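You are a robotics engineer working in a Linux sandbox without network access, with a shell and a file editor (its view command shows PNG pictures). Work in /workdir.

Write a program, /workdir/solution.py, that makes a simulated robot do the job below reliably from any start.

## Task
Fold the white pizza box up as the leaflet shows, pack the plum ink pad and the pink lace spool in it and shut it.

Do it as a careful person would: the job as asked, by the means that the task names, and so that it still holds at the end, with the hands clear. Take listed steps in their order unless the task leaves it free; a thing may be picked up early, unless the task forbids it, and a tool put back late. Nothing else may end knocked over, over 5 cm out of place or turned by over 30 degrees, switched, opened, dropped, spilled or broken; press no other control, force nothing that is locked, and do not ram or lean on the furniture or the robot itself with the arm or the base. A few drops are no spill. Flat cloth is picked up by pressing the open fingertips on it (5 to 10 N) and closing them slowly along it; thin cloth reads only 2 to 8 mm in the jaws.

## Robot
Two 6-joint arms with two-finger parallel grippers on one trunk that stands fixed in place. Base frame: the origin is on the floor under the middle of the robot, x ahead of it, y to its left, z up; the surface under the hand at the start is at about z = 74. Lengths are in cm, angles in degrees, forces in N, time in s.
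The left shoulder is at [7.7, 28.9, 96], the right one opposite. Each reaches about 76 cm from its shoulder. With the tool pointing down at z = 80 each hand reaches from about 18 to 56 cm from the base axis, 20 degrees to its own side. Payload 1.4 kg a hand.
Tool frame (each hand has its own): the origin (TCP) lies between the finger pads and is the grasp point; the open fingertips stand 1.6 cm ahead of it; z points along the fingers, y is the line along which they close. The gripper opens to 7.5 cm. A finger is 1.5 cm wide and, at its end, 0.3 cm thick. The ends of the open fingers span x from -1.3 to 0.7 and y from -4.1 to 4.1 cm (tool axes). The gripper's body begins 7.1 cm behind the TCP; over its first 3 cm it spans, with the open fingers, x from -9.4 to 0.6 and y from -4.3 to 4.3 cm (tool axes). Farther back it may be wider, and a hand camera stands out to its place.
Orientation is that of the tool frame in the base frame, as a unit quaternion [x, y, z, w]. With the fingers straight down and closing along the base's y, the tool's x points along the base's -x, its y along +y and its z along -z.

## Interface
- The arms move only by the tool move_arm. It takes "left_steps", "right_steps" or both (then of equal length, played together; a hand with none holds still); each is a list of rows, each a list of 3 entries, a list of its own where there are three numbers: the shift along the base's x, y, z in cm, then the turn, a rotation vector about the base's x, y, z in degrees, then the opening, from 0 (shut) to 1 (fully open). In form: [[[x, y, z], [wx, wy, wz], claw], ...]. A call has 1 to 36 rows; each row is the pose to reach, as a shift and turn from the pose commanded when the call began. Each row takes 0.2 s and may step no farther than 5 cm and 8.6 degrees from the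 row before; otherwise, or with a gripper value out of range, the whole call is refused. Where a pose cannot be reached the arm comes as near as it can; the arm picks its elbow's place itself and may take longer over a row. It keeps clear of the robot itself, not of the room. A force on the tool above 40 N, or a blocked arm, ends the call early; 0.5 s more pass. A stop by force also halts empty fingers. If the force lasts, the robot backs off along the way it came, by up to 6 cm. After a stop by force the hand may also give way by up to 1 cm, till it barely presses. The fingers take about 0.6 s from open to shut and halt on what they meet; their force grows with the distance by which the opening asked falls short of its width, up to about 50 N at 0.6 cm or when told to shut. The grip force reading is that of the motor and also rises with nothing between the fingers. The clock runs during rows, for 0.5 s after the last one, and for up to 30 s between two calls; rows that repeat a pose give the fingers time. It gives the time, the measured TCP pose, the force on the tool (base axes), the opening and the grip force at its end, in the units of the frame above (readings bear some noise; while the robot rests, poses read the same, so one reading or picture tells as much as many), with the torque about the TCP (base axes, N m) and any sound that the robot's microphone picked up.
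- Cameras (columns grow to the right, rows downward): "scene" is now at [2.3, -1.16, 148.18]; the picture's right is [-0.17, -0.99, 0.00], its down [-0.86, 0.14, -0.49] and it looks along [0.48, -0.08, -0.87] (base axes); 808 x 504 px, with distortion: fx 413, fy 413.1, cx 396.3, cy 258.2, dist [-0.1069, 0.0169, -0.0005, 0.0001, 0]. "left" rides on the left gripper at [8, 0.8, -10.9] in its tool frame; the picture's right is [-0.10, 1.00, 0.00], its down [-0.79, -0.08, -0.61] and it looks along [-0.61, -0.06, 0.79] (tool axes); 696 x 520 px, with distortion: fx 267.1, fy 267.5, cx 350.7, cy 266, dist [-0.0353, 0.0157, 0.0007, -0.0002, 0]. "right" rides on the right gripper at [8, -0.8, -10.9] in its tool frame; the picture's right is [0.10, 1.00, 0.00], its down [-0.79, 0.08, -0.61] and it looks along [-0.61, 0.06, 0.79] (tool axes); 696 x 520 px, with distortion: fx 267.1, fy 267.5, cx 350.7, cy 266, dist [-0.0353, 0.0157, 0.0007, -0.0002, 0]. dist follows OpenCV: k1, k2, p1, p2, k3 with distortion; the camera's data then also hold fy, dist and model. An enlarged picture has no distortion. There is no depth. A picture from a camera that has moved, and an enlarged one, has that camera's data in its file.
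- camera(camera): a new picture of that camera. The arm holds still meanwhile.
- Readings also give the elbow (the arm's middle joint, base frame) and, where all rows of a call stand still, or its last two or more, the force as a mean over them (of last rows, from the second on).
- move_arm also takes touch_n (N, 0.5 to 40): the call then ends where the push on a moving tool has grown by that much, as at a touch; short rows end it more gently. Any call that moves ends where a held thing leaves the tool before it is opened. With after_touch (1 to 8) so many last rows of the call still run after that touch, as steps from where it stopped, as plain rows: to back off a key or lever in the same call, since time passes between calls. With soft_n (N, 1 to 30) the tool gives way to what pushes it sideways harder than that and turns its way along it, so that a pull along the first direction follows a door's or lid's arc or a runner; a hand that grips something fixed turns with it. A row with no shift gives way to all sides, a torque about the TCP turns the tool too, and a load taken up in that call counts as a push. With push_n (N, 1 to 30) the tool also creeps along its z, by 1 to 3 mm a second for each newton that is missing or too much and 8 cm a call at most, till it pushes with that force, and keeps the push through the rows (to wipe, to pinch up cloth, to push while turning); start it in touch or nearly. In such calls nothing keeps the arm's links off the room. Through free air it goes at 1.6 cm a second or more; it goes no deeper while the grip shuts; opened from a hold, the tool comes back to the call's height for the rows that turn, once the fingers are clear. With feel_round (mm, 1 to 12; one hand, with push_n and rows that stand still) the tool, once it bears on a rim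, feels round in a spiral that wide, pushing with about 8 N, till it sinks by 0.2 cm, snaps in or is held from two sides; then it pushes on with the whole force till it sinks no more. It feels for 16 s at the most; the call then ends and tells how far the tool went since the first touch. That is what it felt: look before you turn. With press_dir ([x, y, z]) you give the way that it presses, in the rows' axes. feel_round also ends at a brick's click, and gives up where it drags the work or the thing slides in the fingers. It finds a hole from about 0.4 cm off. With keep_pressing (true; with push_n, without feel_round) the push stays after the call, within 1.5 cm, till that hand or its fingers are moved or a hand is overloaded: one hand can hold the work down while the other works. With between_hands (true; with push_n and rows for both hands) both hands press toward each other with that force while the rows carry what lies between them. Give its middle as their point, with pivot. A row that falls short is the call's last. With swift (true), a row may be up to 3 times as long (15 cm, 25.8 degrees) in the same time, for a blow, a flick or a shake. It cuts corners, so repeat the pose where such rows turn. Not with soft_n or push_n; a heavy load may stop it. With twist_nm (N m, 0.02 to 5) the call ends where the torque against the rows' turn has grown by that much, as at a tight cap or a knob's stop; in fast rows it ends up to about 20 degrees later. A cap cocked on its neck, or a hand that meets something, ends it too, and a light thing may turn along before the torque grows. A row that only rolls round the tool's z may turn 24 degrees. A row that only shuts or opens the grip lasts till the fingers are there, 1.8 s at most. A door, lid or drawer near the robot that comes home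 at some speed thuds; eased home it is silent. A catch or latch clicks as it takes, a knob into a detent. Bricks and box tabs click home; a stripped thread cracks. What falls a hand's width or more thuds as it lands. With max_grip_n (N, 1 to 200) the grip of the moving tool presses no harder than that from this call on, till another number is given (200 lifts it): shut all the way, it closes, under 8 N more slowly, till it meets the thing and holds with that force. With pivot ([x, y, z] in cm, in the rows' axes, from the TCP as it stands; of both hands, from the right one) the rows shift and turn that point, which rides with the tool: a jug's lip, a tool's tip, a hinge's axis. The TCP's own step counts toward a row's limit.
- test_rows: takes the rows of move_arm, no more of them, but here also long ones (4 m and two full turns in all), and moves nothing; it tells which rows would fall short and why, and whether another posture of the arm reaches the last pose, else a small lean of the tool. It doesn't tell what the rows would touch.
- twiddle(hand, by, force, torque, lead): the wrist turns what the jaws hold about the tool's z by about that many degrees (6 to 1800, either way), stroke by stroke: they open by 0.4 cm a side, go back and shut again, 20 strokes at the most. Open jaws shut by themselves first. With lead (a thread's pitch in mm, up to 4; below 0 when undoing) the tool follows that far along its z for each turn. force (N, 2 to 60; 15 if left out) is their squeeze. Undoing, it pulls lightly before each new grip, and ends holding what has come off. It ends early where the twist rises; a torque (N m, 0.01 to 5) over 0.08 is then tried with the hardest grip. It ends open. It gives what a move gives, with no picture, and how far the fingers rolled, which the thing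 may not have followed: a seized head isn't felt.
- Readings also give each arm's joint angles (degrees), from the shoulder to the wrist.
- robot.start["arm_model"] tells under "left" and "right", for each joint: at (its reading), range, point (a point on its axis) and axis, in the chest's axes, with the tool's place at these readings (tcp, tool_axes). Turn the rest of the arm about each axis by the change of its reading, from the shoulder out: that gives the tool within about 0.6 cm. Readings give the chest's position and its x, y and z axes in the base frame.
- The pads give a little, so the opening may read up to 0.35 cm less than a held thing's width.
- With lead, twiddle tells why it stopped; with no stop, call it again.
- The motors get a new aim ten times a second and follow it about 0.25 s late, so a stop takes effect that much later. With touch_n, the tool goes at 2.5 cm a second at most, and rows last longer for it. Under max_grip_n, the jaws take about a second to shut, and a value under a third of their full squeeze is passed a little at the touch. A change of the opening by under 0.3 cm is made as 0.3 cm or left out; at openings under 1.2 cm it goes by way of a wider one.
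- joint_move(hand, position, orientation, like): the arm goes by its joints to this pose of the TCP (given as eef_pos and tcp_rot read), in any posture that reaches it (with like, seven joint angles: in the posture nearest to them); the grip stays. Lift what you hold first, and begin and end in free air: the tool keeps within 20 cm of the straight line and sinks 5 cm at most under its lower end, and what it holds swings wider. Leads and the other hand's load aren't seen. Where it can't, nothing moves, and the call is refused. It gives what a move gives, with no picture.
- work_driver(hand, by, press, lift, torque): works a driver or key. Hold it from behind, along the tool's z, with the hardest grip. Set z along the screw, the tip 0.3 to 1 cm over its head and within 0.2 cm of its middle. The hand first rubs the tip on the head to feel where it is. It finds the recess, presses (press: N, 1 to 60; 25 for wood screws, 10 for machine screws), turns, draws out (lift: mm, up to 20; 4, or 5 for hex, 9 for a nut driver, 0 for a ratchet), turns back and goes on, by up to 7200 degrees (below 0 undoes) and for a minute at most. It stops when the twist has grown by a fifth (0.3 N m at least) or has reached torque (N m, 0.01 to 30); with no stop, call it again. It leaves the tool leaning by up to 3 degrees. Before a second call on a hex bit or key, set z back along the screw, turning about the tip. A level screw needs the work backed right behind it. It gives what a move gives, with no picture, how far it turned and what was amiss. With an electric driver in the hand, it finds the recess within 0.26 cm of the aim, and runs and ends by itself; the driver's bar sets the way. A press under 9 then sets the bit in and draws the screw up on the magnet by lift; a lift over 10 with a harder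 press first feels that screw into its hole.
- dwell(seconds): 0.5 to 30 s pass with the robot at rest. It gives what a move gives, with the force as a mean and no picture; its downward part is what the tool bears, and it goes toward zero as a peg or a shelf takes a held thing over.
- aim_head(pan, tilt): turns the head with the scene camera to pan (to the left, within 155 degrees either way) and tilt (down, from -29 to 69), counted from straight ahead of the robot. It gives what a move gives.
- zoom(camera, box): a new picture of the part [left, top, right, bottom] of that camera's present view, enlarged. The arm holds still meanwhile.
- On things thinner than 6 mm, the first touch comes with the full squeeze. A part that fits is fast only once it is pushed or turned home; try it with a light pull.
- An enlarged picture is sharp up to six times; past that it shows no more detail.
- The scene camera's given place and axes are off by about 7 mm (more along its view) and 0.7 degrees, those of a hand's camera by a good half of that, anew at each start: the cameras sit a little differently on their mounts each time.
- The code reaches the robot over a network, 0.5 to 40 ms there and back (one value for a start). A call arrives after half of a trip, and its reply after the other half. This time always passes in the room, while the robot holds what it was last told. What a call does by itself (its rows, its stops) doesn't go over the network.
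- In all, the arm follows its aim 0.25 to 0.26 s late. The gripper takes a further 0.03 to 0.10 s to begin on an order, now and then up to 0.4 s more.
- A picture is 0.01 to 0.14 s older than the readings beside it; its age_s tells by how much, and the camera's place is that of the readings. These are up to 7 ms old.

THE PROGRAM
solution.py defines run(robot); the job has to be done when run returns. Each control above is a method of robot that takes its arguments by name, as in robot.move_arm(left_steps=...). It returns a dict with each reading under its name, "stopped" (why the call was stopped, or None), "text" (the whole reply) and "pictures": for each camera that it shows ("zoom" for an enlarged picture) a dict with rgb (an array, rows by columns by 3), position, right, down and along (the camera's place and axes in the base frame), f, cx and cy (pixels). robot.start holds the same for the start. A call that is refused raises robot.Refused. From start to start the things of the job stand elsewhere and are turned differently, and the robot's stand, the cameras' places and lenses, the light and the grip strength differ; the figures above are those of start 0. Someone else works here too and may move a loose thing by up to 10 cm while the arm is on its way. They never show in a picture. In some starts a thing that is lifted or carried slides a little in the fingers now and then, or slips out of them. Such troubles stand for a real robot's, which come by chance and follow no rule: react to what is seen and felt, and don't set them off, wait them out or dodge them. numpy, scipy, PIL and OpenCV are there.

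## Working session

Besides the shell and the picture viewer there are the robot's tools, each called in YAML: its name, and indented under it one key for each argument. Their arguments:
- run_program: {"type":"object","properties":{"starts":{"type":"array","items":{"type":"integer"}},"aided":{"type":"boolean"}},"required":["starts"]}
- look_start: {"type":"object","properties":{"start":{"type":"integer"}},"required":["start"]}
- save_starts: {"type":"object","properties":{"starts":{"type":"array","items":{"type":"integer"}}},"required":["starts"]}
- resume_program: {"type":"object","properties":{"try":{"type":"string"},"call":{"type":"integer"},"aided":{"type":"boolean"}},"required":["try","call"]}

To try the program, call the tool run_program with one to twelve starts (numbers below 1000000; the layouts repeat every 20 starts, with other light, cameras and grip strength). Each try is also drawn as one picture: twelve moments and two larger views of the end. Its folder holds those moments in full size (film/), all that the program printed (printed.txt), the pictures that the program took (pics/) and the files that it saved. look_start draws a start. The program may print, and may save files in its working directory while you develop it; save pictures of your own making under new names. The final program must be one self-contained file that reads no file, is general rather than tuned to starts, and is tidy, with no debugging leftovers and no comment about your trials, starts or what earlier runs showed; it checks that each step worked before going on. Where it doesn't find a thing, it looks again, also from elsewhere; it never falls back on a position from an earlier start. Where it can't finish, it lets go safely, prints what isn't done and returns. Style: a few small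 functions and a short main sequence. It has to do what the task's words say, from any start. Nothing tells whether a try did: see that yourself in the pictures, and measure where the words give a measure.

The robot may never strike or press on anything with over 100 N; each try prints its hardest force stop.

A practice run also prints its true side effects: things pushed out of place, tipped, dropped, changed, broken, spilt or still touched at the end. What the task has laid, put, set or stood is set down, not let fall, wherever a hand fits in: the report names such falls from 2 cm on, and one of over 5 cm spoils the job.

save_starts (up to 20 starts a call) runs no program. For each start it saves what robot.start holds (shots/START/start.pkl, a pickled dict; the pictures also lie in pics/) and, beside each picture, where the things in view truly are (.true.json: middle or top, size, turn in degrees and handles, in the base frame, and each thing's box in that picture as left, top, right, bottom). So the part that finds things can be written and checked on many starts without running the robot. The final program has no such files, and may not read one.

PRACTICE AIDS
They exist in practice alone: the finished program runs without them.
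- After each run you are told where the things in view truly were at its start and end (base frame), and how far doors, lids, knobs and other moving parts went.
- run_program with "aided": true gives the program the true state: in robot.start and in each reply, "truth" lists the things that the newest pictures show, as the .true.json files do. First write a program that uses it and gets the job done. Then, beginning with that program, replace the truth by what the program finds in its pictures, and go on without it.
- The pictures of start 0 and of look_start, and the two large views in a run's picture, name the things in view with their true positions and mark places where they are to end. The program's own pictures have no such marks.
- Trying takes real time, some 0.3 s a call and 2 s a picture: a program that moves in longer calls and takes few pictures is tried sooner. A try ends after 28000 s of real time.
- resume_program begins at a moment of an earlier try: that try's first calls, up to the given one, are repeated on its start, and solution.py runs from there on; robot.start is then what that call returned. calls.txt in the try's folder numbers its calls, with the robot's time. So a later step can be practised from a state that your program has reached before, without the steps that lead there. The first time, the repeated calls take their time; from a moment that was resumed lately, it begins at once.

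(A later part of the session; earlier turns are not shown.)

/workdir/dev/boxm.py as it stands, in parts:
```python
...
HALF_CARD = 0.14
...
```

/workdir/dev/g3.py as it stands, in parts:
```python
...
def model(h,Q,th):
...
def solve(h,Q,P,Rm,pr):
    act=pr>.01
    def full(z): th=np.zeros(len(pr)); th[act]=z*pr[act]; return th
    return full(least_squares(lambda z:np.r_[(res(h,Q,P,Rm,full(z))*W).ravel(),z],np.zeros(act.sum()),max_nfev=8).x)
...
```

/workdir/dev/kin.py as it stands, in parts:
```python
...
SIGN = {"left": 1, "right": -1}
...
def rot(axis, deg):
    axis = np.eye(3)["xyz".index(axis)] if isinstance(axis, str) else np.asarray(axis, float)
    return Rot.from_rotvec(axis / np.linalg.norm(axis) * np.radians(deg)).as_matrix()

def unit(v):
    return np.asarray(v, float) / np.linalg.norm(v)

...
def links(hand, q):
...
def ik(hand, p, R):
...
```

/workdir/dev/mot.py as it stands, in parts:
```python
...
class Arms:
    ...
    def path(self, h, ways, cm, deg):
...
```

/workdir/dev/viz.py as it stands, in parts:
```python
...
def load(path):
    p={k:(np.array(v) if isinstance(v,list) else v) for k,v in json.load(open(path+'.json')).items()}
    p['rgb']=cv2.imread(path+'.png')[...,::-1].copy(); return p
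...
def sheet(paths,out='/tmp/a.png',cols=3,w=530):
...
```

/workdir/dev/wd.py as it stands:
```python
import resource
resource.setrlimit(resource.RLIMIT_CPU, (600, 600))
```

View /tmp/a.png

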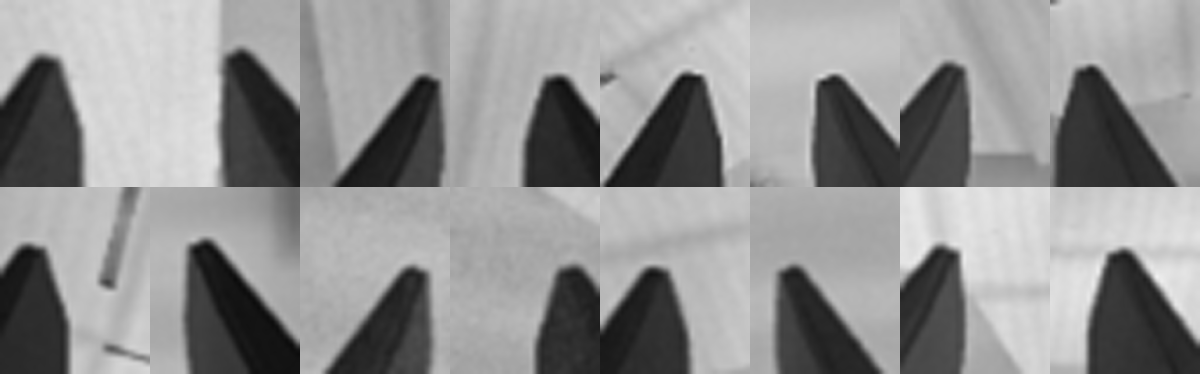

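```bash
cd /workdir; cat > dev/cal.py <<'EOF'
import cv2
from scipy.ndimage import map_coordinates
from scipy.optimize import least_squares
TIP = np.array([0.62, 0.0, 1.52])

def turn(vector):
    return Rot.from_rotvec(np.array(vector, float), degrees=True).as_matrix()

def turn_of(R):
    return Rot.from_matrix(R).as_rotvec(degrees=True)

class Camera:
    def __init__(self, picture):
        self.rgb = picture["rgb"]
        self.p = np.array(picture["position"], float)
        self.R = Rot.from_matrix(np.column_stack([picture[k] for k in ("right", "down", "along")])).as_matrix()
        self.f = np.array([picture["f"], picture.get("fy", picture["f"])], float)
        self.c = np.array([picture["cx"], picture["cy"]], float)
        self.dist = np.array(picture.get("dist", np.zeros(5)), float)

    def at(self, p, R):
        other = Camera.__new__(Camera)
        other.__dict__.update(self.__dict__, p=p, R=R)
        return other

    def nudged(self, x, centre):
        R = turn(x[3:])
        return self.at(centre + R @ (self.p - centre) + x[:3], R @ self.R)

    def pixels(self, points):
        d = (np.atleast_2d(points) - self.p) @ self.R
        xy = d[:, :2] / np.maximum(d[:, 2:], 1e-3)
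        r2 = np.minimum((xy**2).sum(1, keepdims=True), 4.0)
        k1, k2, p1, p2 = self.dist[:4]
        skew = 2 * xy[:, :1] * xy[:, 1:] * [p1, p2] + (r2 + 2 * xy**2) * [p2, p1]
        return self.c + self.f * (xy * (1 + k1 * r2 + k2 * r2**2) + skew)

    def rays(self, pixels):
        K = np.array([[self.f[0], 0, self.c[0]], [0, self.f[1], self.c[1]], [0, 0, 1]])
        xy = cv2.undistortPoints(np.array(pixels, float).reshape(-1, 1, 2), K, self.dist).reshape(-1, 2)
        return np.column_stack([xy, np.ones(len(xy))]) @ self.R.T

    def on_level(self, pixels, z):
        d = self.rays(pixels)
        return self.p + d * ((z - self.p[2]) / d[:, 2:])

def sample(image, pixels):
    return map_coordinates(image, [pixels[..., 1], pixels[..., 0]], order=1, cval=np.nan)

def flat_outline():
    polygons = [np.array(panel[3], np.float32) for panel in PANELS.values()]
    points, normals = [], []
    for polygon in polygons:
        for a, b in zip(polygon, np.roll(polygon, -1, 0)):
            count = int(np.linalg.norm(b - a) / 0.5)
            n = unit([(b - a)[1], (a - b)[0]])
            for t in (np.arange(count) + 0.5) / max(count, 1):
                x = a + (b - a) * t
                if count > 1 and all(cv2.pointPolygonTest(other, tuple(map(float, x + n * d)), False) < 0 for other in polygons for d in (0.15, 0.5, 0.9)):
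                    points.append([*x, HALF_CARD])
                    normals.append([*n, 0])
    return np.array(points), np.array(normals)

OUTLINE, OUTWARD = flat_outline()

def fit_flat(cam, centre, box, ranges, cm, deg):
    """Moves the camera about centre till the flat blank's outline lies on the picture's edges."""
    X, N = OUTLINE @ box[1].T + box[0], OUTWARD @ box[1].T
    image = cv2.GaussianBlur(cam.rgb.astype(np.float32), (0, 0), 0.8)
    blue, whiteness = image[..., 2], 900 * image[..., 2] / (image.sum(2) + 1)
    dark = cv2.dilate((image.max(2) < 0.3 * np.percentile(image, 90)).astype(np.float32), np.ones((5, 5)))
    x, prior = np.zeros(6), np.repeat([1 / cm, 1 / deg], 3)
    for reach in ranges:
        now = cam.nudged(x, centre)
        at = now.pixels(X)
        along = now.pixels(X + 0.05 * np.cross([0, 0, 1], N)) - at
        n = along[:, ::-1] * [1, -1] / (np.linalg.norm(along, axis=1, keepdims=True) + 1e-9)
        n *= np.sign(((now.pixels(X + 0.05 * N) - at) * n).sum(1))[:, None]
        line = at[:, None] + n[:, None] * np.arange(-reach, reach + 0.1, 0.25)[None, :, None]
        source, gap = (whiteness, 2) if reach > 4 else (blue, 1)
        step = np.nan_to_num(sample(source, line - gap * n[:, None]) - sample(source, line + gap * n[:, None]))
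        step[sample(dark, line) > 0] = 0
        ok = (step.max(1) > 10) & ((X - now.p) @ now.R[:, 2] > 0.45 * np.linalg.norm(X - now.p, axis=1))
        found = line[np.arange(len(X)), step.argmax(1)][ok]
        miss = lambda y: ((cam.nudged(y, centre).pixels(X[ok]) - found) * n[ok]).sum(1)
        scale = max(0.5, reach / 4)
        for _ in range(4):
            r = miss(x)
            J = np.column_stack([(miss(x + 1e-3 * e) - r) / 1e-3 for e in np.eye(6)])
            w = 1 / (1 + (r / scale) ** 2) / (4 * scale) ** 2
            info = J.T @ (J * w[:, None])
            x = x - np.linalg.solve(info + np.diag(prior**2), J.T @ (w * r) + prior**2 * x)
    return cam.nudged(x, centre), info, int((abs(miss(x)) < 1).sum())

class ArmModel:
    """Where the tool and its camera truly are, for a pose as the motors read it."""
    MEAN = np.r_[np.zeros(11), 0.25, 0.55, 0.9, -0.5, np.zeros(6)]
    SPREAD = np.r_[2.0, 2.0, 2.0, 0.7, 1.2, 2.0, 2.0, 2.0, 4.0, 3.0, 3.0, 0.15, 0.2, 0.2, 0.3, 0.35, 0.35, 0.35, 0.4, 0.4, 0.4]

    def __init__(self, hand):
        self.hand, self.x = hand, self.MEAN.copy()

    def bent(self, q, x):
        wrist = -np.sin(np.radians(q[1] + q[2] + q[3] - 180))
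        elbow = 0.7 * np.cos(np.radians(q[1] + q[2] - 104)) + 0.3 * wrist
        sag = x[11:15] * [np.sin(np.radians(q[1])) + elbow, elbow, wrist, np.sin(np.radians(q[4] - 90))]
        p, R = links(self.hand, q + x[5:11] + np.r_[0, sag, 0])[4:]
        foot, lean = np.array([6, 30 * SIGN[self.hand], 92.0]), turn([x[3], x[4], 0])
        return foot + x[:3] + lean @ (p - foot), lean @ R

    def true(self, p, R):
        return self.bent(ik(self.hand, p, R), self.x)

    def order(self, p, R):
        """The pose to command so that the tool truly gets to p, R."""
        aim_p, aim_R = np.array(p, float), R
        for _ in range(4):
            got_p, got_R = self.true(aim_p, aim_R)
            aim_p, aim_R = aim_p + p - got_p, R @ got_R.T @ aim_R
        return aim_p, aim_R

    def mounted(self, cam, read, tool, x):
        p, R = read[1].T @ (cam.p - read[0]) + x[15:18], turn(x[18:]) @ read[1].T @ cam.R
        return cam.at(tool[0] + tool[1] @ p, tool[1] @ R)

    def camera(self, cam, read):
        return self.mounted(cam, read, self.true(*read), self.x)

    def learn(self, tips, views):
        def residuals(z):
            x = self.MEAN + z * self.SPREAD
            out = [z]
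            for cam, read, corners, pixels in tips:
                out.append((self.mounted(cam, read, (np.zeros(3), np.eye(3)), x).pixels(corners) - pixels).ravel() / 0.5)
            for cam, read, q, seen, centre, root in views:
                now = self.mounted(cam, read, self.bent(q, x), x)
                R = now.R @ seen.R.T
                out.append(root @ np.r_[now.p - centre - R @ (seen.p - centre), turn_of(R)])
            return np.concatenate(out)
        result = least_squares(residuals, (self.x - self.MEAN) / self.SPREAD, loss="soft_l1", f_scale=2.5, max_nfev=6)
        self.x = self.MEAN + result.x * self.SPREAD
        return result.fun

def finger_corners(cam, read, width):
    """The two fingertips' corners in the tool frame and in the hand camera's picture."""
    corners = TIP + np.outer([-1, 1], [0, width / 2 + 0.12, 0])
    pixels = []
    for x, y in (cam.pixels(read[0] + corners @ read[1].T) - 20).astype(int):
        grey = cv2.resize(cam.rgb[y:y + 48, x:x + 40].astype(np.float32).mean(2), None, fx=6, fy=6, interpolation=cv2.INTER_CUBIC)
        _, labels = cv2.connectedComponents((grey < (np.percentile(grey, 3) + np.median(grey[:40])) / 2).astype(np.uint8))
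        rows, columns = np.nonzero(labels == np.bincount(labels[-1], minlength=2)[1:].argmax() + 1)
        pixels.append([x + (columns[rows < rows.min() + 15].mean() + 0.5) / 6 - 0.5, y + rows.min() / 6 - 0.5])
    return corners, np.array(pixels)

def view_of_blank(model, cam, read, box, ranges, cm, deg):
    centre = model.true(*read)[0]
    seen, info, hits = fit_flat(model.camera(cam, read), centre, box, ranges, cm, deg)
    spread = np.linalg.inv(info + 1e-3 * np.eye(6)) + np.diag(np.repeat([0.08, 0.12], 3) ** 2)
    return (cam, read, ik(model.hand, *read), seen, centre, np.linalg.cholesky(np.linalg.inv(spread)).T), hits
EOF
cat > /tmp/c.py <<'EOF'
import sys,time; sys.path.insert(0,'/workdir/dev')
from viz import *
for f in('boxm','cal'): exec(open(f'/workdir/dev/{f}.py').read())
box=(np.array([36.2,5.1,74.14]),rot('z',-2.2))
for run in ('005_start17','005_start37'):
    b,sc,log=pickle.load(open(f'runs/{run}/log.pkl','rb'))
    for h in('left','right'):
        t0=time.time();M=ArmModel(h);tips=[];views=[];o=''
        for hh,r,p in log:
            if hh!=h: continue
            cam=Camera(p);read=(np.array(r[h+'_eef_pos']),Rot.from_quat(r[h+'_tcp_rot']).as_matrix())
            if len(tips)<3: tips.append((cam,read,*finger_corners(cam,read,r[h+'_width'])))
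            v,hits=view_of_blank(M,cam,read,box,*(((30,20,12,8,4,3),1.5,4) if len(views)<3 else ((12,8,4,3),.5,1)))
            o+=f'{hits}:{np.linalg.norm(v[3].p-M.camera(cam,read).p):.2f} '
            views.append(v)
            if len(views)<8 or len(views)%6==2: f=M.learn(tips,views)
        print(run,h,round(time.time()-t0,1),o,'\n',np.round(M.x,2).tolist(),f[33:].std(),f[21:33])
EOF
timeout 300 python3 /tmp/c.py
```

```text
005_start17 left 4.5 100:1.45 217:3.08 124:0.09 145:0.27 178:0.31 109:0.19 81:0.20 135:0.67 104:0.15 153:0.30 113:0.20 204:0.31 196:0.12 143:0.25 173:0.16 151:0.06 152:0.38 66:0.07 96:0.03 157:0.11 75:0.17 111:0.06 184:0.23 143:0.09 125:0.24 160:0.19  
 [3.3, -0.47, -0.7, 0.29, -1.33, 0.56, 0.64, -0.19, 7.38, 1.37, -1.23, 0.29, 0.58, 0.96, -0.74, -0.05, 0.34, 0.3, 0.03, 0.12, -0.23] 0.8161515529084228 [-3.44  1.15 -3.17  1.58  1.21 -0.47  1.88 -0.06 -0.35 -1.78  0.13 -0.65]
005_start17 right 4.5 152:0.45 156:0.33 185:0.23 123:0.28 60:0.15 228:0.18 110:0.12 92:0.17 152:0.16 144:0.13 188:0.24 127:0.32 191:0.15 173:0.31 139:0.14 140:0.15 161:0.08 118:0.08 194:0.15 212:0.17 140:0.02 207:0.18 194:0.21 110:0.10 155:0.04 240:0.10  
 [-0.05, 0.29, -0.03, 0.24, -1.23, 0.1, 0.3, 0.41, -0.91, 0.67, -0.77, 0.32, 0.58, 0.97, -0.65, 0.04, 0.26, -0.28, 0.0, 0.51, -0.27] 0.5635541228996142 [-1.   -2.14 -1.51 -3.23  0.78  1.76  0.15  0.68  1.61  1.6   0.52  0.96]
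005_start37 left 4.4 109:1.77 213:2.45 129:0.33 144:0.23 173:0.24 127:0.24 88:0.24 134:0.67 101:0.16 152:0.31 106:0.20 198:0.23 190:0.12 142:0.19 165:0.16 153:0.07 139:0.34 62:0.06 86:0.06 144:0.12 74:0.20 114:0.11 174:0.21 144:0.09 135:0.23 156:0.18  
 [3.23, -0.39, -0.54, 0.32, -1.21, 0.51, 0.66, -0.25, 7.35, 1.42, -1.18, 0.27, 0.59, 1.05, -0.83, -0.09, -0.11, 0.46, 0.26, -0.23, -0.08] 0.798454683794472 [ 0.26  4.67  0.54  6.7  -3.4  -1.99 -1.37 -1.06  0.15 -3.    0.74 -1.54]
005_start37 right 4.4 133:0.20 149:0.62 187:0.20 118:0.29 55:0.15 229:0.17 111:0.13 86:0.10 145:0.20 143:0.13 173:0.26 118:0.26 188:0.10 179:0.26 131:0.11 145:0.06 165:0.08 132:0.05 184:0.13 207:0.18 140:0.05 193:0.14 191:0.18 111:0.04 149:0.07 235:0.08  
 [-0.09, 0.25, -0.01, 0.23, -1.2, 0.05, 0.39, 0.24, -0.83, 0.66, -0.77, 0.29, 0.58, 0.98, -0.68, -0.25, 0.37, 0.19, 0.16, -0.11, 0.01] 0.528438160777281 [-0.64  1.21 -1.06  0.71  0.51 -1.62  0.27 -1.85  1.16  0.71  0.9   0.06]
```

```bash
cd /workdir; cat > dev/rig.py <<'EOF'
np.set_printoptions(precision=2, suppress=True, linewidth=200)
HANDS = ("left", "right")
TABLE = 74.0

def attitude(az, lean=0.0, tilt=0.0):
    """Tool pointing down, camera side facing az; leaning toward that side, tilting toward its y."""
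    return rot("z", az) @ rot("x", tilt) @ rot("y", lean) @ np.diag([1.0, -1.0, -1.0])

class Rig:
    def __init__(self, robot, state=None):
        self.robot, self.last = robot, robot.start
        self.model = {h: ArmModel(h) for h in HANDS}
        self.aim = {h: self.read(h) for h in HANDS}
        self.claw = {h: min(1.0, self.last[h + "_width"] / 7.5) for h in HANDS}
        self.box = None
        self.calls = 0
        self.states = {}
        if state:
            self.aim, self.claw, self.box, self.calls = state["aim"], state["claw"], state["box"], state["calls"]
            for h in HANDS: self.model[h].x = state["x"][h]

    def call(self, name, **kw):
        self.last = getattr(self.robot, name)(**kw); self.calls += 1
        return self.last

    def mark(self, tag):
        import pickle, copy
        self.states[tag] = copy.deepcopy(dict(aim=self.aim, claw=self.claw, box=self.box, calls=self.calls, x={h: self.model[h].x for h in HANDS}))
        pickle.dump(self.states, open("states.pkl", "wb")); print("MARK", tag, self.calls)

    def read(self, h):
        return np.array(self.last[h + "_eef_pos"], float), Rot.from_quat(self.last[h + "_tcp_rot"]).as_matrix()

    def tip(self, h, finger=0):
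        """Where the fingertip truly is, in the box frame (height over the table)."""
        p, R = self.model[h].true(*self.read(h))
        return self.box[1].T @ (p + R @ (TIP + [0, finger * self.last[h + "_width"] / 2, 0]) - self.box[0]) + [0, 0, HALF_CARD]

    def way(self, point, R, claw=0.0, finger=0):
        R = self.box[1] @ R
        return self.box[0] + self.box[1] @ (np.array(point, float) - [0, 0, HALF_CARD]) - R @ (TIP + [0, finger * claw * 3.75, 0]), R, claw

    def path(self, h, ways, cm, deg):
        p0, R0 = self.aim[h]
        out = []
        for p, R, claw in ways:
            p, R = self.model[h].order(p, R)
            spin = turn_of(R @ R0.T)
            n = max(1, int(np.ceil(max(np.linalg.norm(p - p0) / cm, np.linalg.norm(spin) / deg) - 1e-6)))
            out += [(p0 + (p - p0) * i / n, turn(spin * i / n) @ R0, claw) for i in range(1, n + 1)]
            p0, R0 = p, R
        return out

    def swing(self, h, way):
        q0, q1 = ik(h, *self.aim[h]), ik(h, *self.model[h].order(*way[:2]))
        n = int(np.abs(q1 - q0).max() / 5) + 1
        return [(*self.model[h].bent(q0 + (q1 - q0) * i / n, self.model[h].x), way[2]) for i in range(1, n + 1)]

    def move(self, left=None, right=None, cm=3.0, deg=7.5, **kw):
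        paths = {h: self.path(h, w, cm, deg) for h, w in (("left", left), ("right", right)) if w}
        n = max(map(len, paths.values()))
        paths = {h: p + p[-1:] * (n - len(p)) for h, p in paths.items()}
        for k in range(0, n, 36):
            rows = {}
            for h, path in paths.items():
                p0, R0 = self.aim[h]
                rows[h + "_steps"] = [[(p - p0).tolist(), turn_of(R @ R0.T).tolist(), float(c)] for p, R, c in path[k:k + 36]]
                p, R, self.claw[h] = path[k:k + 36][-1]
                self.aim[h] = (p, R)
            self.call("move_arm", **rows, **kw)
            short = [l for l in self.last["text"].split("\n") if "out of reach" in l]
            for l in self.last["text"].split("\n"):
                if "sound" in l or "heard" in l or "microphone" in l: print("SOUND", l)
            if self.last["stopped"] or short:
                print("STOPPED", self.last["stopped"], short)
                for h in paths:
                    if self.last["stopped"] or any(l.startswith(h) for l in short): self.aim[h] = self.read(h)
                return False
        return True

    NAMES = {"left side": "far", "right side": "near", "left front ear": "fFe", "right front ear": "nFe", "left back ear": "fBe", "right back ear": "nBe", "front wall": "front", "wall top": "top", "inner wall": "inner", "back wall": "back", "lid": "lid", "lid flap": "flap", "left lid wing": "fW", "right lid wing": "nW"}
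    def truth(self):
        t = self.last.get("truth") or []
        return {x["name"].replace("white pizza box ", ""): x for x in (t["things"] if isinstance(t, dict) else t)}

    def show(self, tag="", hands=HANDS, finger=0):
        s = "%s#%d" % (tag, self.calls)
        for h in hands:
            s += " %s%s e%s F%s" % (h[0].upper(), np.round(self.tip(h, finger), 2), np.round(self.box[1].T @ (self.read(h)[0] - self.aim[h][0]), 1), np.round(self.box[1].T @ self.last[h + "_wrist_force"]).astype(int))
        T = self.truth()
        if "white pizza box" in T:
            b = T["white pizza box"]; s += " box%s %d t%s" % (np.round(self.box[1].T @ (b["centre"] - self.box[0]), 1), (b["yaw"] + 360) % 360 - 180, b["tilt"])
        s += " " + " ".join("%s=%.0f" % (v, T[k]["now"]) for k, v in self.NAMES.items() if k in T and abs(T[k]["now"]) >= 0.5)
        import re
        print(re.sub(r"\[ +", "[", re.sub(" +", " ", s)))

    def snap(self, cam="scene", at=(0, 0, 2), half=90):
        if cam != "scene": return self.call("camera", camera=cam)["pictures"][cam]
        if not hasattr(self, "scene"): self.scene = Camera(self.call("camera", camera="scene")["pictures"]["scene"])
        x, y = self.scene.pixels(self.box[0] + self.box[1] @ np.array(at, float))[0]
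        return self.call("zoom", camera="scene", box=[int(x - half), int(y - half * .62), int(x + half), int(y + half * .62)])["pictures"]["zoom"]

def rig17(robot):
    g = Rig(robot, STATE)
    if STATE: return g
    g.model["left"].x = np.array([3.3, -0.47, -0.7, 0.29, -1.33, 0.56, 0.64, -0.19, 7.38, 1.37, -1.23, 0.29, 0.58, 0.96, -0.74, -0.05, 0.34, 0.3, 0.03, 0.12, -0.23])
    g.model["right"].x = np.array([-0.05, 0.29, -0.03, 0.24, -1.23, 0.1, 0.3, 0.41, -0.91, 0.67, -0.77, 0.32, 0.58, 0.97, -0.65, 0.04, 0.26, -0.28, 0.0, 0.51, -0.27])
    g.box = (np.array([36.2, 5.1, 74.14]), rot("z", -2.2))
    g.move(**{h: g.swing(h, g.way((0, 30 * SIGN[h], 16), attitude(90 * SIGN[h], 25))) for h in HANDS})
    g.call("aim_head", pan=5, tilt=63)
    g.snap(half=150); g.mark("ready")
    return g
EOF
cat > dev/mk.py <<'EOF'
#!/usr/bin/env python3
"""mk.py exp.py [run tag]: build a test solution, optionally with the saved state of an earlier run"""
import sys,pickle,base64
D='/workdir/dev/'
src=''.join(open(D+f).read()+'\n' for f in ['wd.py','kin.py','boxm.py','cal.py','rig.py'])
state='STATE=None\n'
if len(sys.argv)>2:
    st=pickle.load(open(f'/workdir/runs/{sys.argv[2]}/states.pkl','rb'))[sys.argv[3]]
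    state=f'import pickle,base64\nSTATE=pickle.loads(base64.b64decode({base64.b64encode(pickle.dumps(st))!r}))\n'; print('resume call',st['calls'])
src+=state+open(D+sys.argv[1]).read()
open('/workdir/solution.py','w').write(src)
# dry run with an ideal robot
import signal; signal.alarm(100)
import os,io,contextlib; os.chdir('/tmp')
G={}; exec(src,G)
import numpy as np
class Fake:
    def __init__(s):
        s.start=pickle.load(open('/workdir/shots/17/start.pkl','rb')); s.start['pictures']['zoom']=s.start['pictures']['scene']; s.r=dict(s.start); s.rows=0
        s.aim=dict(G['STATE']['aim']) if G['STATE'] else {h:(np.array(s.r[h+'_eef_pos']),G['Rot'].from_quat(s.r[h+'_tcp_rot']).as_matrix()) for h in('left','right')}
        s.worst={'left':(99,),'right':(99,)}
    def move_arm(s,**k):
        for h in s.aim:
            if h+'_steps' in k:
                p0,R0=s.aim[h]; s.rows+=len(k[h+'_steps'])
                for d,w,c in k[h+'_steps']:
                    p,R=p0+d,G['turn'](w)@R0; s.worst[h]=min(s.worst[h],(round(G['margin'](h,p,R),1),np.round(G['ik'](h,p,R)).tolist()))
                s.aim[h]=(p,R); s.r[h+'_eef_pos']=p; s.r[h+'_tcp_rot']=G['Rot'].from_matrix(R).as_quat(); s.r[h+'_width']=7.5*c
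        return dict(s.r)
    def __getattr__(s,n): return lambda **k: dict(s.r)
f=Fake()
with contextlib.redirect_stdout(io.StringIO()): G['run'](f)
print('dry ok, rows',f.rows,'worst margins',f.worst)
EOF
chmod +x dev/mk.py
cat > dev/e3.py <<'EOF'
def run(robot):
    g = rig17(robot)
    RL, RR = attitude(90, 30), attitude(-90, 30)
    g.move(left=[g.way((-2, 6, 8), RL), g.way((-2, 6, 1.5), RL)], right=[g.way((14.5, -5, 8), RR, 1, -1), g.way((14.5, -5, 1.5), RR, 1, -1)])
    g.show("above")
    for w in (0.8, 0.3, -0.2, -0.7, -1.2):
        g.move(left=[g.way((-2, 6, w), RL)]); g.show(f"hold {w}", ["left"])
    g.mark("held")
    RR = attitude(-90, 30, -5)
    for w in (0.8, 0.4, 0.1, -0.2):
        g.move(right=[g.way((14.5, -5, w), RR, 1, -1)]); g.show(f"down {w}", ["right"], -1)
    g.snap("right")
    for u in (14.0, 13.5, 13.0, 12.5):
        g.move(right=[g.way((u, -5, -0.1), RR, 1, -1)]); g.show(f"in {u}", ["right"], -1)
    g.snap("right"); g.snap()
    for a in (5, 10, 15, 20, 30, 45, 60, 75, 90):
        c, s = np.cos(np.radians(a)), np.sin(np.radians(a))
        g.move(right=[g.way((8.65 + 3.9 * c, -5, min(3.5, 4.5 * s)), RR, 1, -1)]); g.show(f"arc {a}", ["right"], -1)
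        if a in (20, 90): g.snap("right"); g.snap()
    g.move(right=[g.way((13, -5, 4), RR, 1, -1)]); g.show("back", HANDS, -1)
    g.call("dwell", seconds=5); g.show("later", [])
EOF
dev/mk.py e3.py
```

```text
dry ok, rows 104 worst margins {'left': (8.2, [-18.0, 9.0, 107.0, 65.0, 65.0, -110.0]), 'right': (16.3, [31.0, 18.0, 90.0, 72.0, 89.0, 27.0])}
```

run_program:
  starts: [17]
  aided: true

```text
start 17: the program ran to its end; ended at 33 s after 36 calls; force stops 1, the hardest at 40 N; side effects: kit box is still touched; picture: runs/006_start17/film.png
truly, at the start (base frame, cm): white pizza box middle [36.2, 5.1, 74.1], turned 178.0 degrees; plum ink pad middle [47.3, 34.3, 74.8], turned -69.0 degrees; white pizza box inside top [36.2, 4.9, 74.3], turned 178.0 degrees; pink lace spool middle [47.8, -30.7, 74.9], turned -83.0 degrees; white pizza box wall top middle [36.7, 18.2, 74.1], turned to -0.0 degrees (shut 90.0, open 0.0); white pizza box front wall middle [36.6, 15.4, 74.1], turned to -0.0 degrees (shut 90.0, open 0.0); white pizza box inner wall middle [36.8, 20.9, 74.1], turned to 0.0 degrees (shut 90.0, open 0.0); white pizza box lid middle [35.5, -15.0, 74.1], turned to 0.0 degrees (shut 90.0, open 0.0); white pizza box back wall middle [35.8, -5.2, 74.1], turned to -0.0 degrees (shut 90.0, open 0.0); white pizza box right lid wing middle [25.4, -14.9, 74.1], turned to 0.0 degrees (shut 90.0, open 0.0); white pizza box right back ear middle [24.8, -4.8, 74.1], turned to 0.0 degrees (shut 90.0, open 0.0); white pizza box right front ear middle [25.5, 16.0, 74.1], turned to -0.0 degrees (shut 90.0, open 0.0); white pizza box left front ear middle [47.6, 15.2, 74.1], turned to -0.0 degrees (shut 90.0, open 0.0); white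 pizza box lid flap middle [35.1, -24.3, 74.1], turned to 0.0 degrees (shut 90.0, open 0.0); white pizza box left lid wing middle [45.5, -15.7, 74.1], turned to 0.0 degrees (shut 90.0, open 0.0); white pizza box left back ear middle [46.9, -5.6, 74.1], turned to 0.0 degrees (shut 90.0, open 0.0)
truly, at the end (base frame, cm): white pizza box middle [36.1, 5.0, 74.1], turned 178.0 degrees; plum ink pad middle [47.3, 34.3, 74.8], turned -69.0 degrees; white pizza box inside top [36.1, 4.9, 74.3], turned 178.0 degrees; pink lace spool middle [47.8, -30.7, 74.9], turned -83.0 degrees; white pizza box front wall middle [36.5, 15.4, 74.1], turned to 0.0 degrees (shut 90.0, open 0.0); white pizza box wall top middle [36.6, 18.1, 74.2], turned to -0.0 degrees (shut 90.0, open 0.0); white pizza box left back ear middle [46.8, -5.6, 74.2], turned to -0.0 degrees (shut 90.0, open 0.0); white pizza box left side middle [47.2, 4.7, 74.2], turned to 1.1 degrees (shut 90.0, open 0.0); white pizza box inner wall middle [36.7, 20.8, 74.2], turned to -0.0 degrees (shut 90.0, open 0.0); white pizza box right front ear middle [25.5, 15.9, 74.2], turned to 0.0 degrees (shut 90.0, open 0.0); white pizza box right side middle [25.1, 5.4, 74.2], turned to 0.0 degrees (shut 90.0, open 0.0); white pizza box back wall middle [35.8, -5.3, 74.1], turned to 0.0 degrees (shut 90.0, open 0.0); white pizza box left front ear middle [47.5, 15.1, 74.2], turned to 0.0 degrees (shut 90.0, open 0.0); white pizza box left lid wing middle [45.4, -15.7, 74.2], turned to -0.0 degrees (shut 90.0, open 0.0); white pizza box lid middle [35.4, -15.1, 74.1], turned to -0.0 degrees (shut 90.0, open 0.0); white pizza box right back ear middle [24.7, -4.8, 74.2], turned to 0.0 degrees (shut 90.0, open 0.0)
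truly, parts that move: white pizza box wall top turns from 90 (shut) to 0 (open) degrees: -0 at the start, -0 to -0 on the way, -0 at the end; white pizza box front wall turns from 90 (shut) to 0 (open) degrees: -0 at the start, -0 to -0 on the way, 0 at the end; white pizza box inner wall turns from 90 (shut) to 0 (open) degrees: 0 at the start, 0 to 0 on the way, -0 at the end; white pizza box lid turns from 90 (shut) to 0 (open) degrees: 0 at the start, 0 to 0 on the way, -0 at the end; white pizza box back wall turns from 90 (shut) to 0 (open) degrees: -0 at the start, -0 to -0 on the way, 0 at the end; white pizza box right lid wing turns from 90 (shut) to 0 (open) degrees: 0 at the start, 0 to 0 on the way, 0 at the end; white pizza box right back ear turns from 90 (shut) to 0 (open) degrees: 0 at the start, 0 to 0 on the way, 0 at the end; white pizza box right front ear turns from 90 (shut) to 0 (open) degrees: -0 at the start, -0 to -0 on the way, 0 at the end
MARK ready 4
above#5 L[-1.84 6.07 1.57] e[0.2 0.1 0.1] F[-2 1 1] R[10.7 -4.95 1.66] e[-0. 0. 0.2] F[-1 -1 1] box[0. 0. -0.] -2 t0 
hold 0.8#6 L[-1.86 6.09 0.94] e[0.2 0.1 0.1] F[0 0 2] box[0. 0. -0.] -2 t0 
hold 0.3#7 L[-1.95 6.02 0.44] e[0.1 0. 0.1] F[-1 0 2] box[0. 0. -0.] -2 t0 
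hold -0.2#8 L[-2.02 5.95 0.18] e[-0. -0. 0.4] F[-4 4 17] box[0. 0. -0.] -2 t0 
hold -0.7#9 L[-2.11 5.97 0.03] e[-0.1 -0. 0.7] F[-4 8 31] box[0. 0. -0.] -2 t0 
STOPPED stopped in row 1 (left hand): the force on the tool passed its limit at 40 N (the readings are from after the stop); the commanded pose is now the measured one []
hold -1.2#10 L[-1.92 5.8 0.15] e[0. 0. 0.] F[-2 5 18] box[-0.1 -0. -0. ] -2 t0 
MARK held 10
down 0.8#11 R[14.48 -4.92 1.04] e[-0. 0.1 0.2] F[-5 -3 0] box[-0.1 -0. -0. ] -2 t0 
down 0.4#12 R[14.42 -4.95 0.74] e[-0.1 0.1 0.3] F[0 0 0] box[-0.1 -0. -0. ] -2 t0 
down 0.1#13 R[14.36 -4.96 0.26] e[-0.1 0.1 0.2] F[-4 -2 1] box[-0.1 -0. -0. ] -2 t0 
down -0.2#14 R[14.38 -4.97 0.12] e[-0.1 0. 0.3] F[-2 -1 2] box[-0.1 -0. -0. ] -2 t0 
in 14.0#16 R[14.33 -4.87 0.17] e[0.3 0.1 0.2] F[5 3 0] box[-0.1 -0. -0. ] -2 t0 
in 13.5#17 R[13.97 -4.83 0.19] e[0.5 0.1 0.2] F[6 3 0] box[-0.1 -0. -0. ] -2 t0 
in 13.0#18 R[13.63 -4.83 0.2 ] e[0.6 0.1 0.2] F[7 2 0] box[-0.1 -0. -0. ] -2 t0 
in 12.5#19 R[13.22 -4.85 0.2 ] e[0.7 0.1 0.2] F[6 2 0] box[-0.1 -0. -0. ] -2 t0 
arc 5#22 R[13.19 -4.82 0.54] e[0.6 0.2 0. ] F[7 1 -1] box[-0.1 -0. -0. ] -2 t0 far=3
arc 10#23 R[12.66 -5.09 0.71] e[0.2 -0.1 -0.1] F[0 -1 -2] box[-0.1 -0. -0. ] -2 t0 far=1
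arc 15#24 R[12.52 -5.11 1.12] e[0.1 -0.1 -0.1] F[5 2 -1] box[-0.1 -0. -0. ] -2 t0 far=1
arc 20#25 R[12.36 -5.09 1.55] e[0. -0.1 -0. ] F[4 2 -1] box[-0.1 -0. -0. ] -2 t0 far=1
arc 30#28 R[12.16 -5.12 2.22] e[0.1 -0.1 -0.1] F[5 2 -2] box[-0.1 -0. -0. ] -2 t0 far=1
arc 45#29 R[11.42 -5.01 3.12] e[0. -0. -0.1] F[5 3 -1] box[-0.1 -0. -0. ] -2 t0 far=1
arc 60#30 R[10.51 -5.12 3.48] e[-0.1 -0.1 -0. ] F[6 3 -1] box[-0.1 -0. -0. ] -2 t0 far=1
arc 75#31 R[9.53 -5.13 3.39] e[-0.1 -0.1 -0.1] F[5 3 -1] box[-0.1 -0. -0. ] -2 t0 far=1
arc 90#32 R[8.51 -5.07 3.38] e[-0.1 -0.1 -0.1] F[5 2 -2] box[-0.1 -0. -0. ] -2 t0 far=1
back#35 L[-1.94 5.77 0.14] e[0. -0. -0.] F[-2 4 19] R[13.06 -5.04 4.13] e[0.1 -0. 0.1] F[-7 -3 1] box[-0.1 -0.1 -0. ] -2 t0 far=1
later#36 box[-0.1 -0.1 -0. ] -2 t0 far=1
```

```bash
cd /workdir; ls runs/006_start17/pics | grep png | tr '\n' ' '; python3 -c "
import sys; sys.path.insert(0,'dev')
from viz import *
import glob
f=sorted(glob.glob('runs/006_start17/pics/0[1-9]*.png')); sheet(f[1:3],cols=2,w=750)"
```

```text
000_left.png 000_right.png 000_scene.png 004_scene.png 005_zoom.png 017_right.png 023_right.png 024_zoom.png 030_right.png 031_zoom.png 037_right.png 038_zoom.png 
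```

View /tmp/a.png

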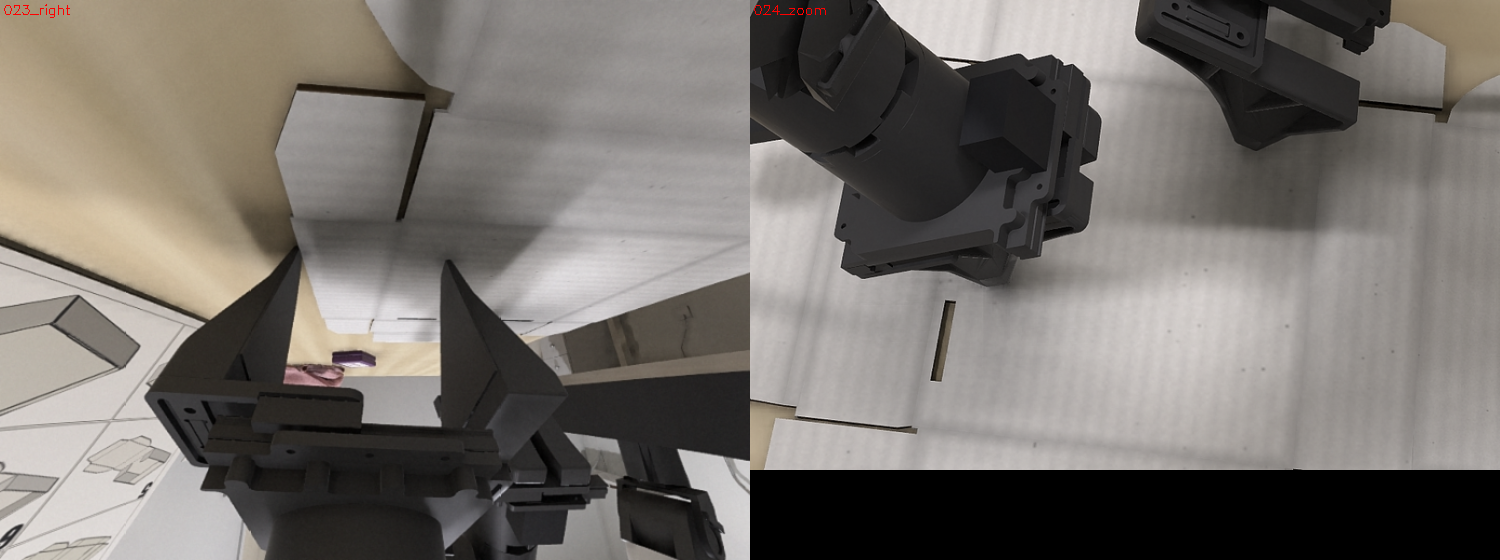

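```bash
cd /workdir; cat > dev/e4.py <<'EOF'
def run(robot):
    g = rig17(robot)
    RL, RR = attitude(90, 30), attitude(-90, 30)
    g.move(left=[g.way((-2, 6, 8), RL), g.way((-2, 6, 1.5), RL)], right=[g.way((14.5, -5, 8), RR, 1, -1), g.way((14.5, -5, 1.5), RR, 1, -1)])
    g.move(left=[g.way((-2, 6, -0.1), RL)], cm=.5); g.show("hold", ["left"])
    g.mark("held")
    for claw, tilt, deep in ((1, -5, 1.4), (1, -5, 2.0), (1, -20, 1.4), (0, -30, 1.4), (0, -30, 2.0), (0, 0, 1.6)):
        print("--", claw, tilt, deep)
        RR = attitude(-90, 30, tilt); W = lambda u, w: g.way((u, -5, w), RR, claw, -1)
        g.move(right=[W(15, 3), W(14.5, 1)]); g.move(right=[W(14.5, -0.4), W(13.45 - deep, -0.3)], cm=.4); g.show("in", ["right"], -1)
        for w in (0.2, 0.6, 1.4):
            g.move(right=[W(13.45 - deep - w * w / 9, w)], cm=.3); g.show(f"up {w}", ["right"], -1)
        g.move(right=[W(15, 2), W(15, 4)]); g.show("off", [])
        if g.truth()["left side"]["now"] > 2:
            RR = attitude(-90, 30, 0); claw = 0
            g.move(right=[W(15, 5), W(12, 5), W(12, 5), W(12.5, 0.2), W(12.5, 0.2), W(12.5, 3)], cm=1); g.show("flat", [])
EOF
dev/mk.py e4.py 006_start17 ready
```

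```text
resume call 4Traceback (most recent call last):
  File "/workdir/dev/mk.py", line 32, in <module>
    with contextlib.redirect_stdout(io.StringIO()): G['run'](f)
                                                    ~~~~~~~~^^^
  File "<string>", line 378, in run
KeyError: 'left side'
```

resume_program:
  try: "006_start17"
  call: 4
  aided: true

```text
start 17: the program crashed; ended at 27 s after 14 calls; force stops 0; side effects: kit box is still touched; picture: runs/007_start17/film.png
truly, at the start (base frame, cm): white pizza box middle [36.2, 5.1, 74.1], turned 178.0 degrees; plum ink pad middle [47.3, 34.3, 74.8], turned -69.0 degrees; white pizza box inside top [36.2, 4.9, 74.3], turned 178.0 degrees; pink lace spool middle [47.8, -30.7, 74.9], turned -83.0 degrees; white pizza box wall top middle [36.7, 18.2, 74.1], turned to -0.0 degrees (shut 90.0, open 0.0); white pizza box front wall middle [36.6, 15.4, 74.1], turned to -0.0 degrees (shut 90.0, open 0.0); white pizza box inner wall middle [36.8, 20.9, 74.1], turned to 0.0 degrees (shut 90.0, open 0.0); white pizza box lid middle [35.5, -15.0, 74.1], turned to 0.0 degrees (shut 90.0, open 0.0); white pizza box back wall middle [35.8, -5.2, 74.1], turned to -0.0 degrees (shut 90.0, open 0.0); white pizza box right lid wing middle [25.4, -14.9, 74.1], turned to 0.0 degrees (shut 90.0, open 0.0); white pizza box right back ear middle [24.8, -4.8, 74.1], turned to 0.0 degrees (shut 90.0, open 0.0); white pizza box right front ear middle [25.5, 16.0, 74.1], turned to -0.0 degrees (shut 90.0, open 0.0); white pizza box left front ear middle [47.6, 15.2, 74.1], turned to -0.0 degrees (shut 90.0, open 0.0); white pizza box lid flap middle [35.1, -24.3, 74.1], turned to 0.0 degrees (shut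 90.0, open 0.0); white pizza box left lid wing middle [45.5, -15.7, 74.1], turned to 0.0 degrees (shut 90.0, open 0.0); white pizza box left back ear middle [46.9, -5.6, 74.1], turned to 0.0 degrees (shut 90.0, open 0.0)
truly, at the end (base frame, cm): white pizza box middle [35.7, 4.8, 74.1], turned 175.0 degrees; plum ink pad middle [47.3, 34.3, 74.8], turned -69.0 degrees; white pizza box inside top [35.7, 4.6, 74.3], turned 175.0 degrees; pink lace spool middle [47.8, -30.7, 74.9], turned -83.0 degrees; white pizza box front wall middle [36.7, 15.1, 74.2], turned to 0.0 degrees (shut 90.0, open 0.0); white pizza box left side middle [46.7, 3.7, 74.2], turned to 1.0 degrees (shut 90.0, open 0.0); white pizza box wall top middle [36.9, 17.8, 74.2], turned to -0.0 degrees (shut 90.0, open 0.0); white pizza box left back ear middle [45.8, -6.5, 74.2], turned to 0.0 degrees (shut 90.0, open 0.0); white pizza box inner wall middle [37.2, 20.5, 74.2], turned to -0.0 degrees (shut 90.0, open 0.0); white pizza box right front ear middle [25.7, 16.3, 74.2], turned to 0.0 degrees (shut 90.0, open 0.0); white pizza box right side middle [24.7, 5.8, 74.2], turned to 0.0 degrees (shut 90.0, open 0.0); white pizza box left front ear middle [47.7, 14.2, 74.2], turned to -0.0 degrees (shut 90.0, open 0.0); white pizza box back wall middle [34.8, -5.5, 74.1], turned to -0.0 degrees (shut 90.0, open 0.0); white pizza box left lid wing middle [43.8, -16.5, 74.2], turned to 0.0 degrees (shut 90.0, open 0.0); white pizza box right back ear middle [23.8, -4.4, 74.2], turned to 0.0 degrees (shut 90.0, open 0.0); white pizza box lid middle [33.8, -15.3, 74.1], turned to -0.0 degrees (shut 90.0, open 0.0)
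truly, parts that move: white pizza box wall top turns from 90 (shut) to 0 (open) degrees: -0 at the start, -0 to -0 on the way, -0 at the end; white pizza box front wall turns from 90 (shut) to 0 (open) degrees: -0 at the start, -0 to -0 on the way, 0 at the end; white pizza box inner wall turns from 90 (shut) to 0 (open) degrees: 0 at the start, 0 to 0 on the way, -0 at the end; white pizza box lid turns from 90 (shut) to 0 (open) degrees: 0 at the start, 0 to 0 on the way, -0 at the end; white pizza box back wall turns from 90 (shut) to 0 (open) degrees: -0 at the start, -0 to -0 on the way, -0 at the end; white pizza box right lid wing turns from 90 (shut) to 0 (open) degrees: 0 at the start, 0 to 0 on the way, 0 at the end; white pizza box right back ear turns from 90 (shut) to 0 (open) degrees: 0 at the start, 0 to 0 on the way, 0 at the end; white pizza box right front ear turns from 90 (shut) to 0 (open) degrees: -0 at the start, -0 to -0 on the way, 0 at the end
hold#6 L[-2.05 6.01 0.23] e[-0. 0. 0.3] F[-2 2 13] box[0. 0. -0.] -2 t0 
MARK held 6
-- 1 -5 1.4
in#8 R[13.38 -4.77 0.12] e[1.3 0.2 0.2] F[8 2 1] box[0. 0. -0.] -2 t0 
up 0.2#9 R[13.16 -4.89 0.28] e[1.1 0.1 -0.1] F[5 0 -2] box[0. 0. -0.] -2 t0 far=1
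up 0.6#10 R[12.99 -5.06 0.5 ] e[0.9 -0. -0.3] F[5 0 -2] box[-0.1 -0.1 -0. ] -3 t0 far=3
up 1.4#11 R[12.05 -5.19 1.19] e[0.2 -0.2 -0.2] F[3 0 -2] box[-0.2 -0.1 -0. ] -3 t0 far=1
off#12 box[-0.2 -0.1 -0. ] -3 t0 far=1
-- 1 -5 2.0
in#14 R[12.88 -4.79 0.14] e[1.4 0.2 0.2] F[6 1 3] box[-0.2 -0.1 -0. ] -3 t0 far=1
up 0.2#15 R[12.75 -4.98 0.24] e[1.2 0. -0.1] F[7 1 -2] box[-0.3 -0.2 -0. ] -4 t0 far=1
up 0.6#16 R[12.48 -5.28 0.59] e[1. -0.3 -0.2] F[6 3 -3] box[-0.5 -0.3 -0. ] -5 t0 far=3
up 1.4#17 R[11.48 -5.2 1.16] e[0.2 -0.2 -0.3] F[4 1 -2] box[-0.5 -0.3 -0. ] -5 t0 far=1
off#18 box[-0.5 -0.3 -0. ] -5 t0 far=1
-- 1 -20 1.4
Traceback (most recent call last):
  File "solution.py", line 374, in run
    g.move(right=[W(15, 3), W(14.5, 1)]); g.move(right=[W(14.5, -0.4), W(13.45 - deep, -0.3)], cm=.4); g.show("in", ["right"], -1)
    ~~~~~~^^^^^^^^^^^^^^^^^^^^^^^^^^^^^^
  File "solution.py", line 309, in move
    paths = {h: self.path(h, w, cm, deg) for h, w in (("left", left), ("right", right)) if w}
                ~~~~~~~~~^^^^^^^^^^^^^^^
  File "solution.py", line 296, in path
    p, R = self.model[h].order(p, R)
           ~~~~~~~~~~~~~~~~~~~^^^^^^
  File "solution.py", line 207, in order
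    got_p, got_R = self.true(aim_p, aim_R)
                   ~~~~~~~~~^^^^^^^^^^^^^^
  File "solution.py", line 201, in true
    return self.bent(ik(self.hand, p, R), self.x)
           ~~~~~~~~~^^^^^^^^^^^^^^^^^^^^^^^^^^^^^
  File "solution.py", line 193, in bent
    wrist = -np.sin(np.radians(q[1] + q[2] + q[3] - 180))
                               ~^^^
TypeError: 'NoneType' object is not subscriptable
```

```bash
cd /workdir
sed -i 's/s.r\[h+._width.\]=7.5\*c/&/; s/^f=Fake()/import collections\nG["Rig"].truth=lambda s: collections.defaultdict(lambda:{"now":50.})\nf=Fake()/' dev/mk.py
cat > dev/e5.py <<'EOF'
def run(robot):
    g = rig17(robot)
    RL, RR = attitude(180, 15, 3), attitude(-90, 30)
    W = lambda v, w, R=RL, c=1: g.way((0, v, w), R, c, 1)
    g.move(left=g.swing("left", W(19.5, 8)) + [W(19.5, 1.5)], right=[g.way((0, -4, 8), RR), g.way((0, -4, 1.5), RR)])
    g.move(right=[g.way((0, -4, -0.35), RR)], left=[W(19, -0.3)], cm=.5); g.show("hold", HANDS, 1)
    g.mark("held")
    for v in (18, 17.4, 16.8, 16.2):
        g.move(left=[W(v, -0.3)], cm=.4); g.show(f"in {v}", ["left"], 1)
    g.snap("left")
    r = 8.3
    for a in (2, 4, 7, 10, 15, 20, 30, 45):
        c, s = np.cos(np.radians(a)), np.sin(np.radians(a))
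        g.move(left=[W(7.9 + (r + a / 45) * c, 9.8 * s)], cm=.5); g.show(f"arc {a}", ["left"], 1)
    g.snap("left"); g.snap()
    g.move(left=[W(20, 7)]); g.show("back", ["left"], 1)
    g.call("dwell", seconds=5); g.show("later", [])
EOF
dev/mk.py e5.py 006_start17 ready
```

```text
resume call 4
dry ok, rows 96 worst margins {'left': (13.2, [-16.0, 9.0, 108.0, 63.0, 66.0, -105.0]), 'right': (32.3, [8.0, 6.0, 114.0, 56.0, 64.0, -78.0])}
```

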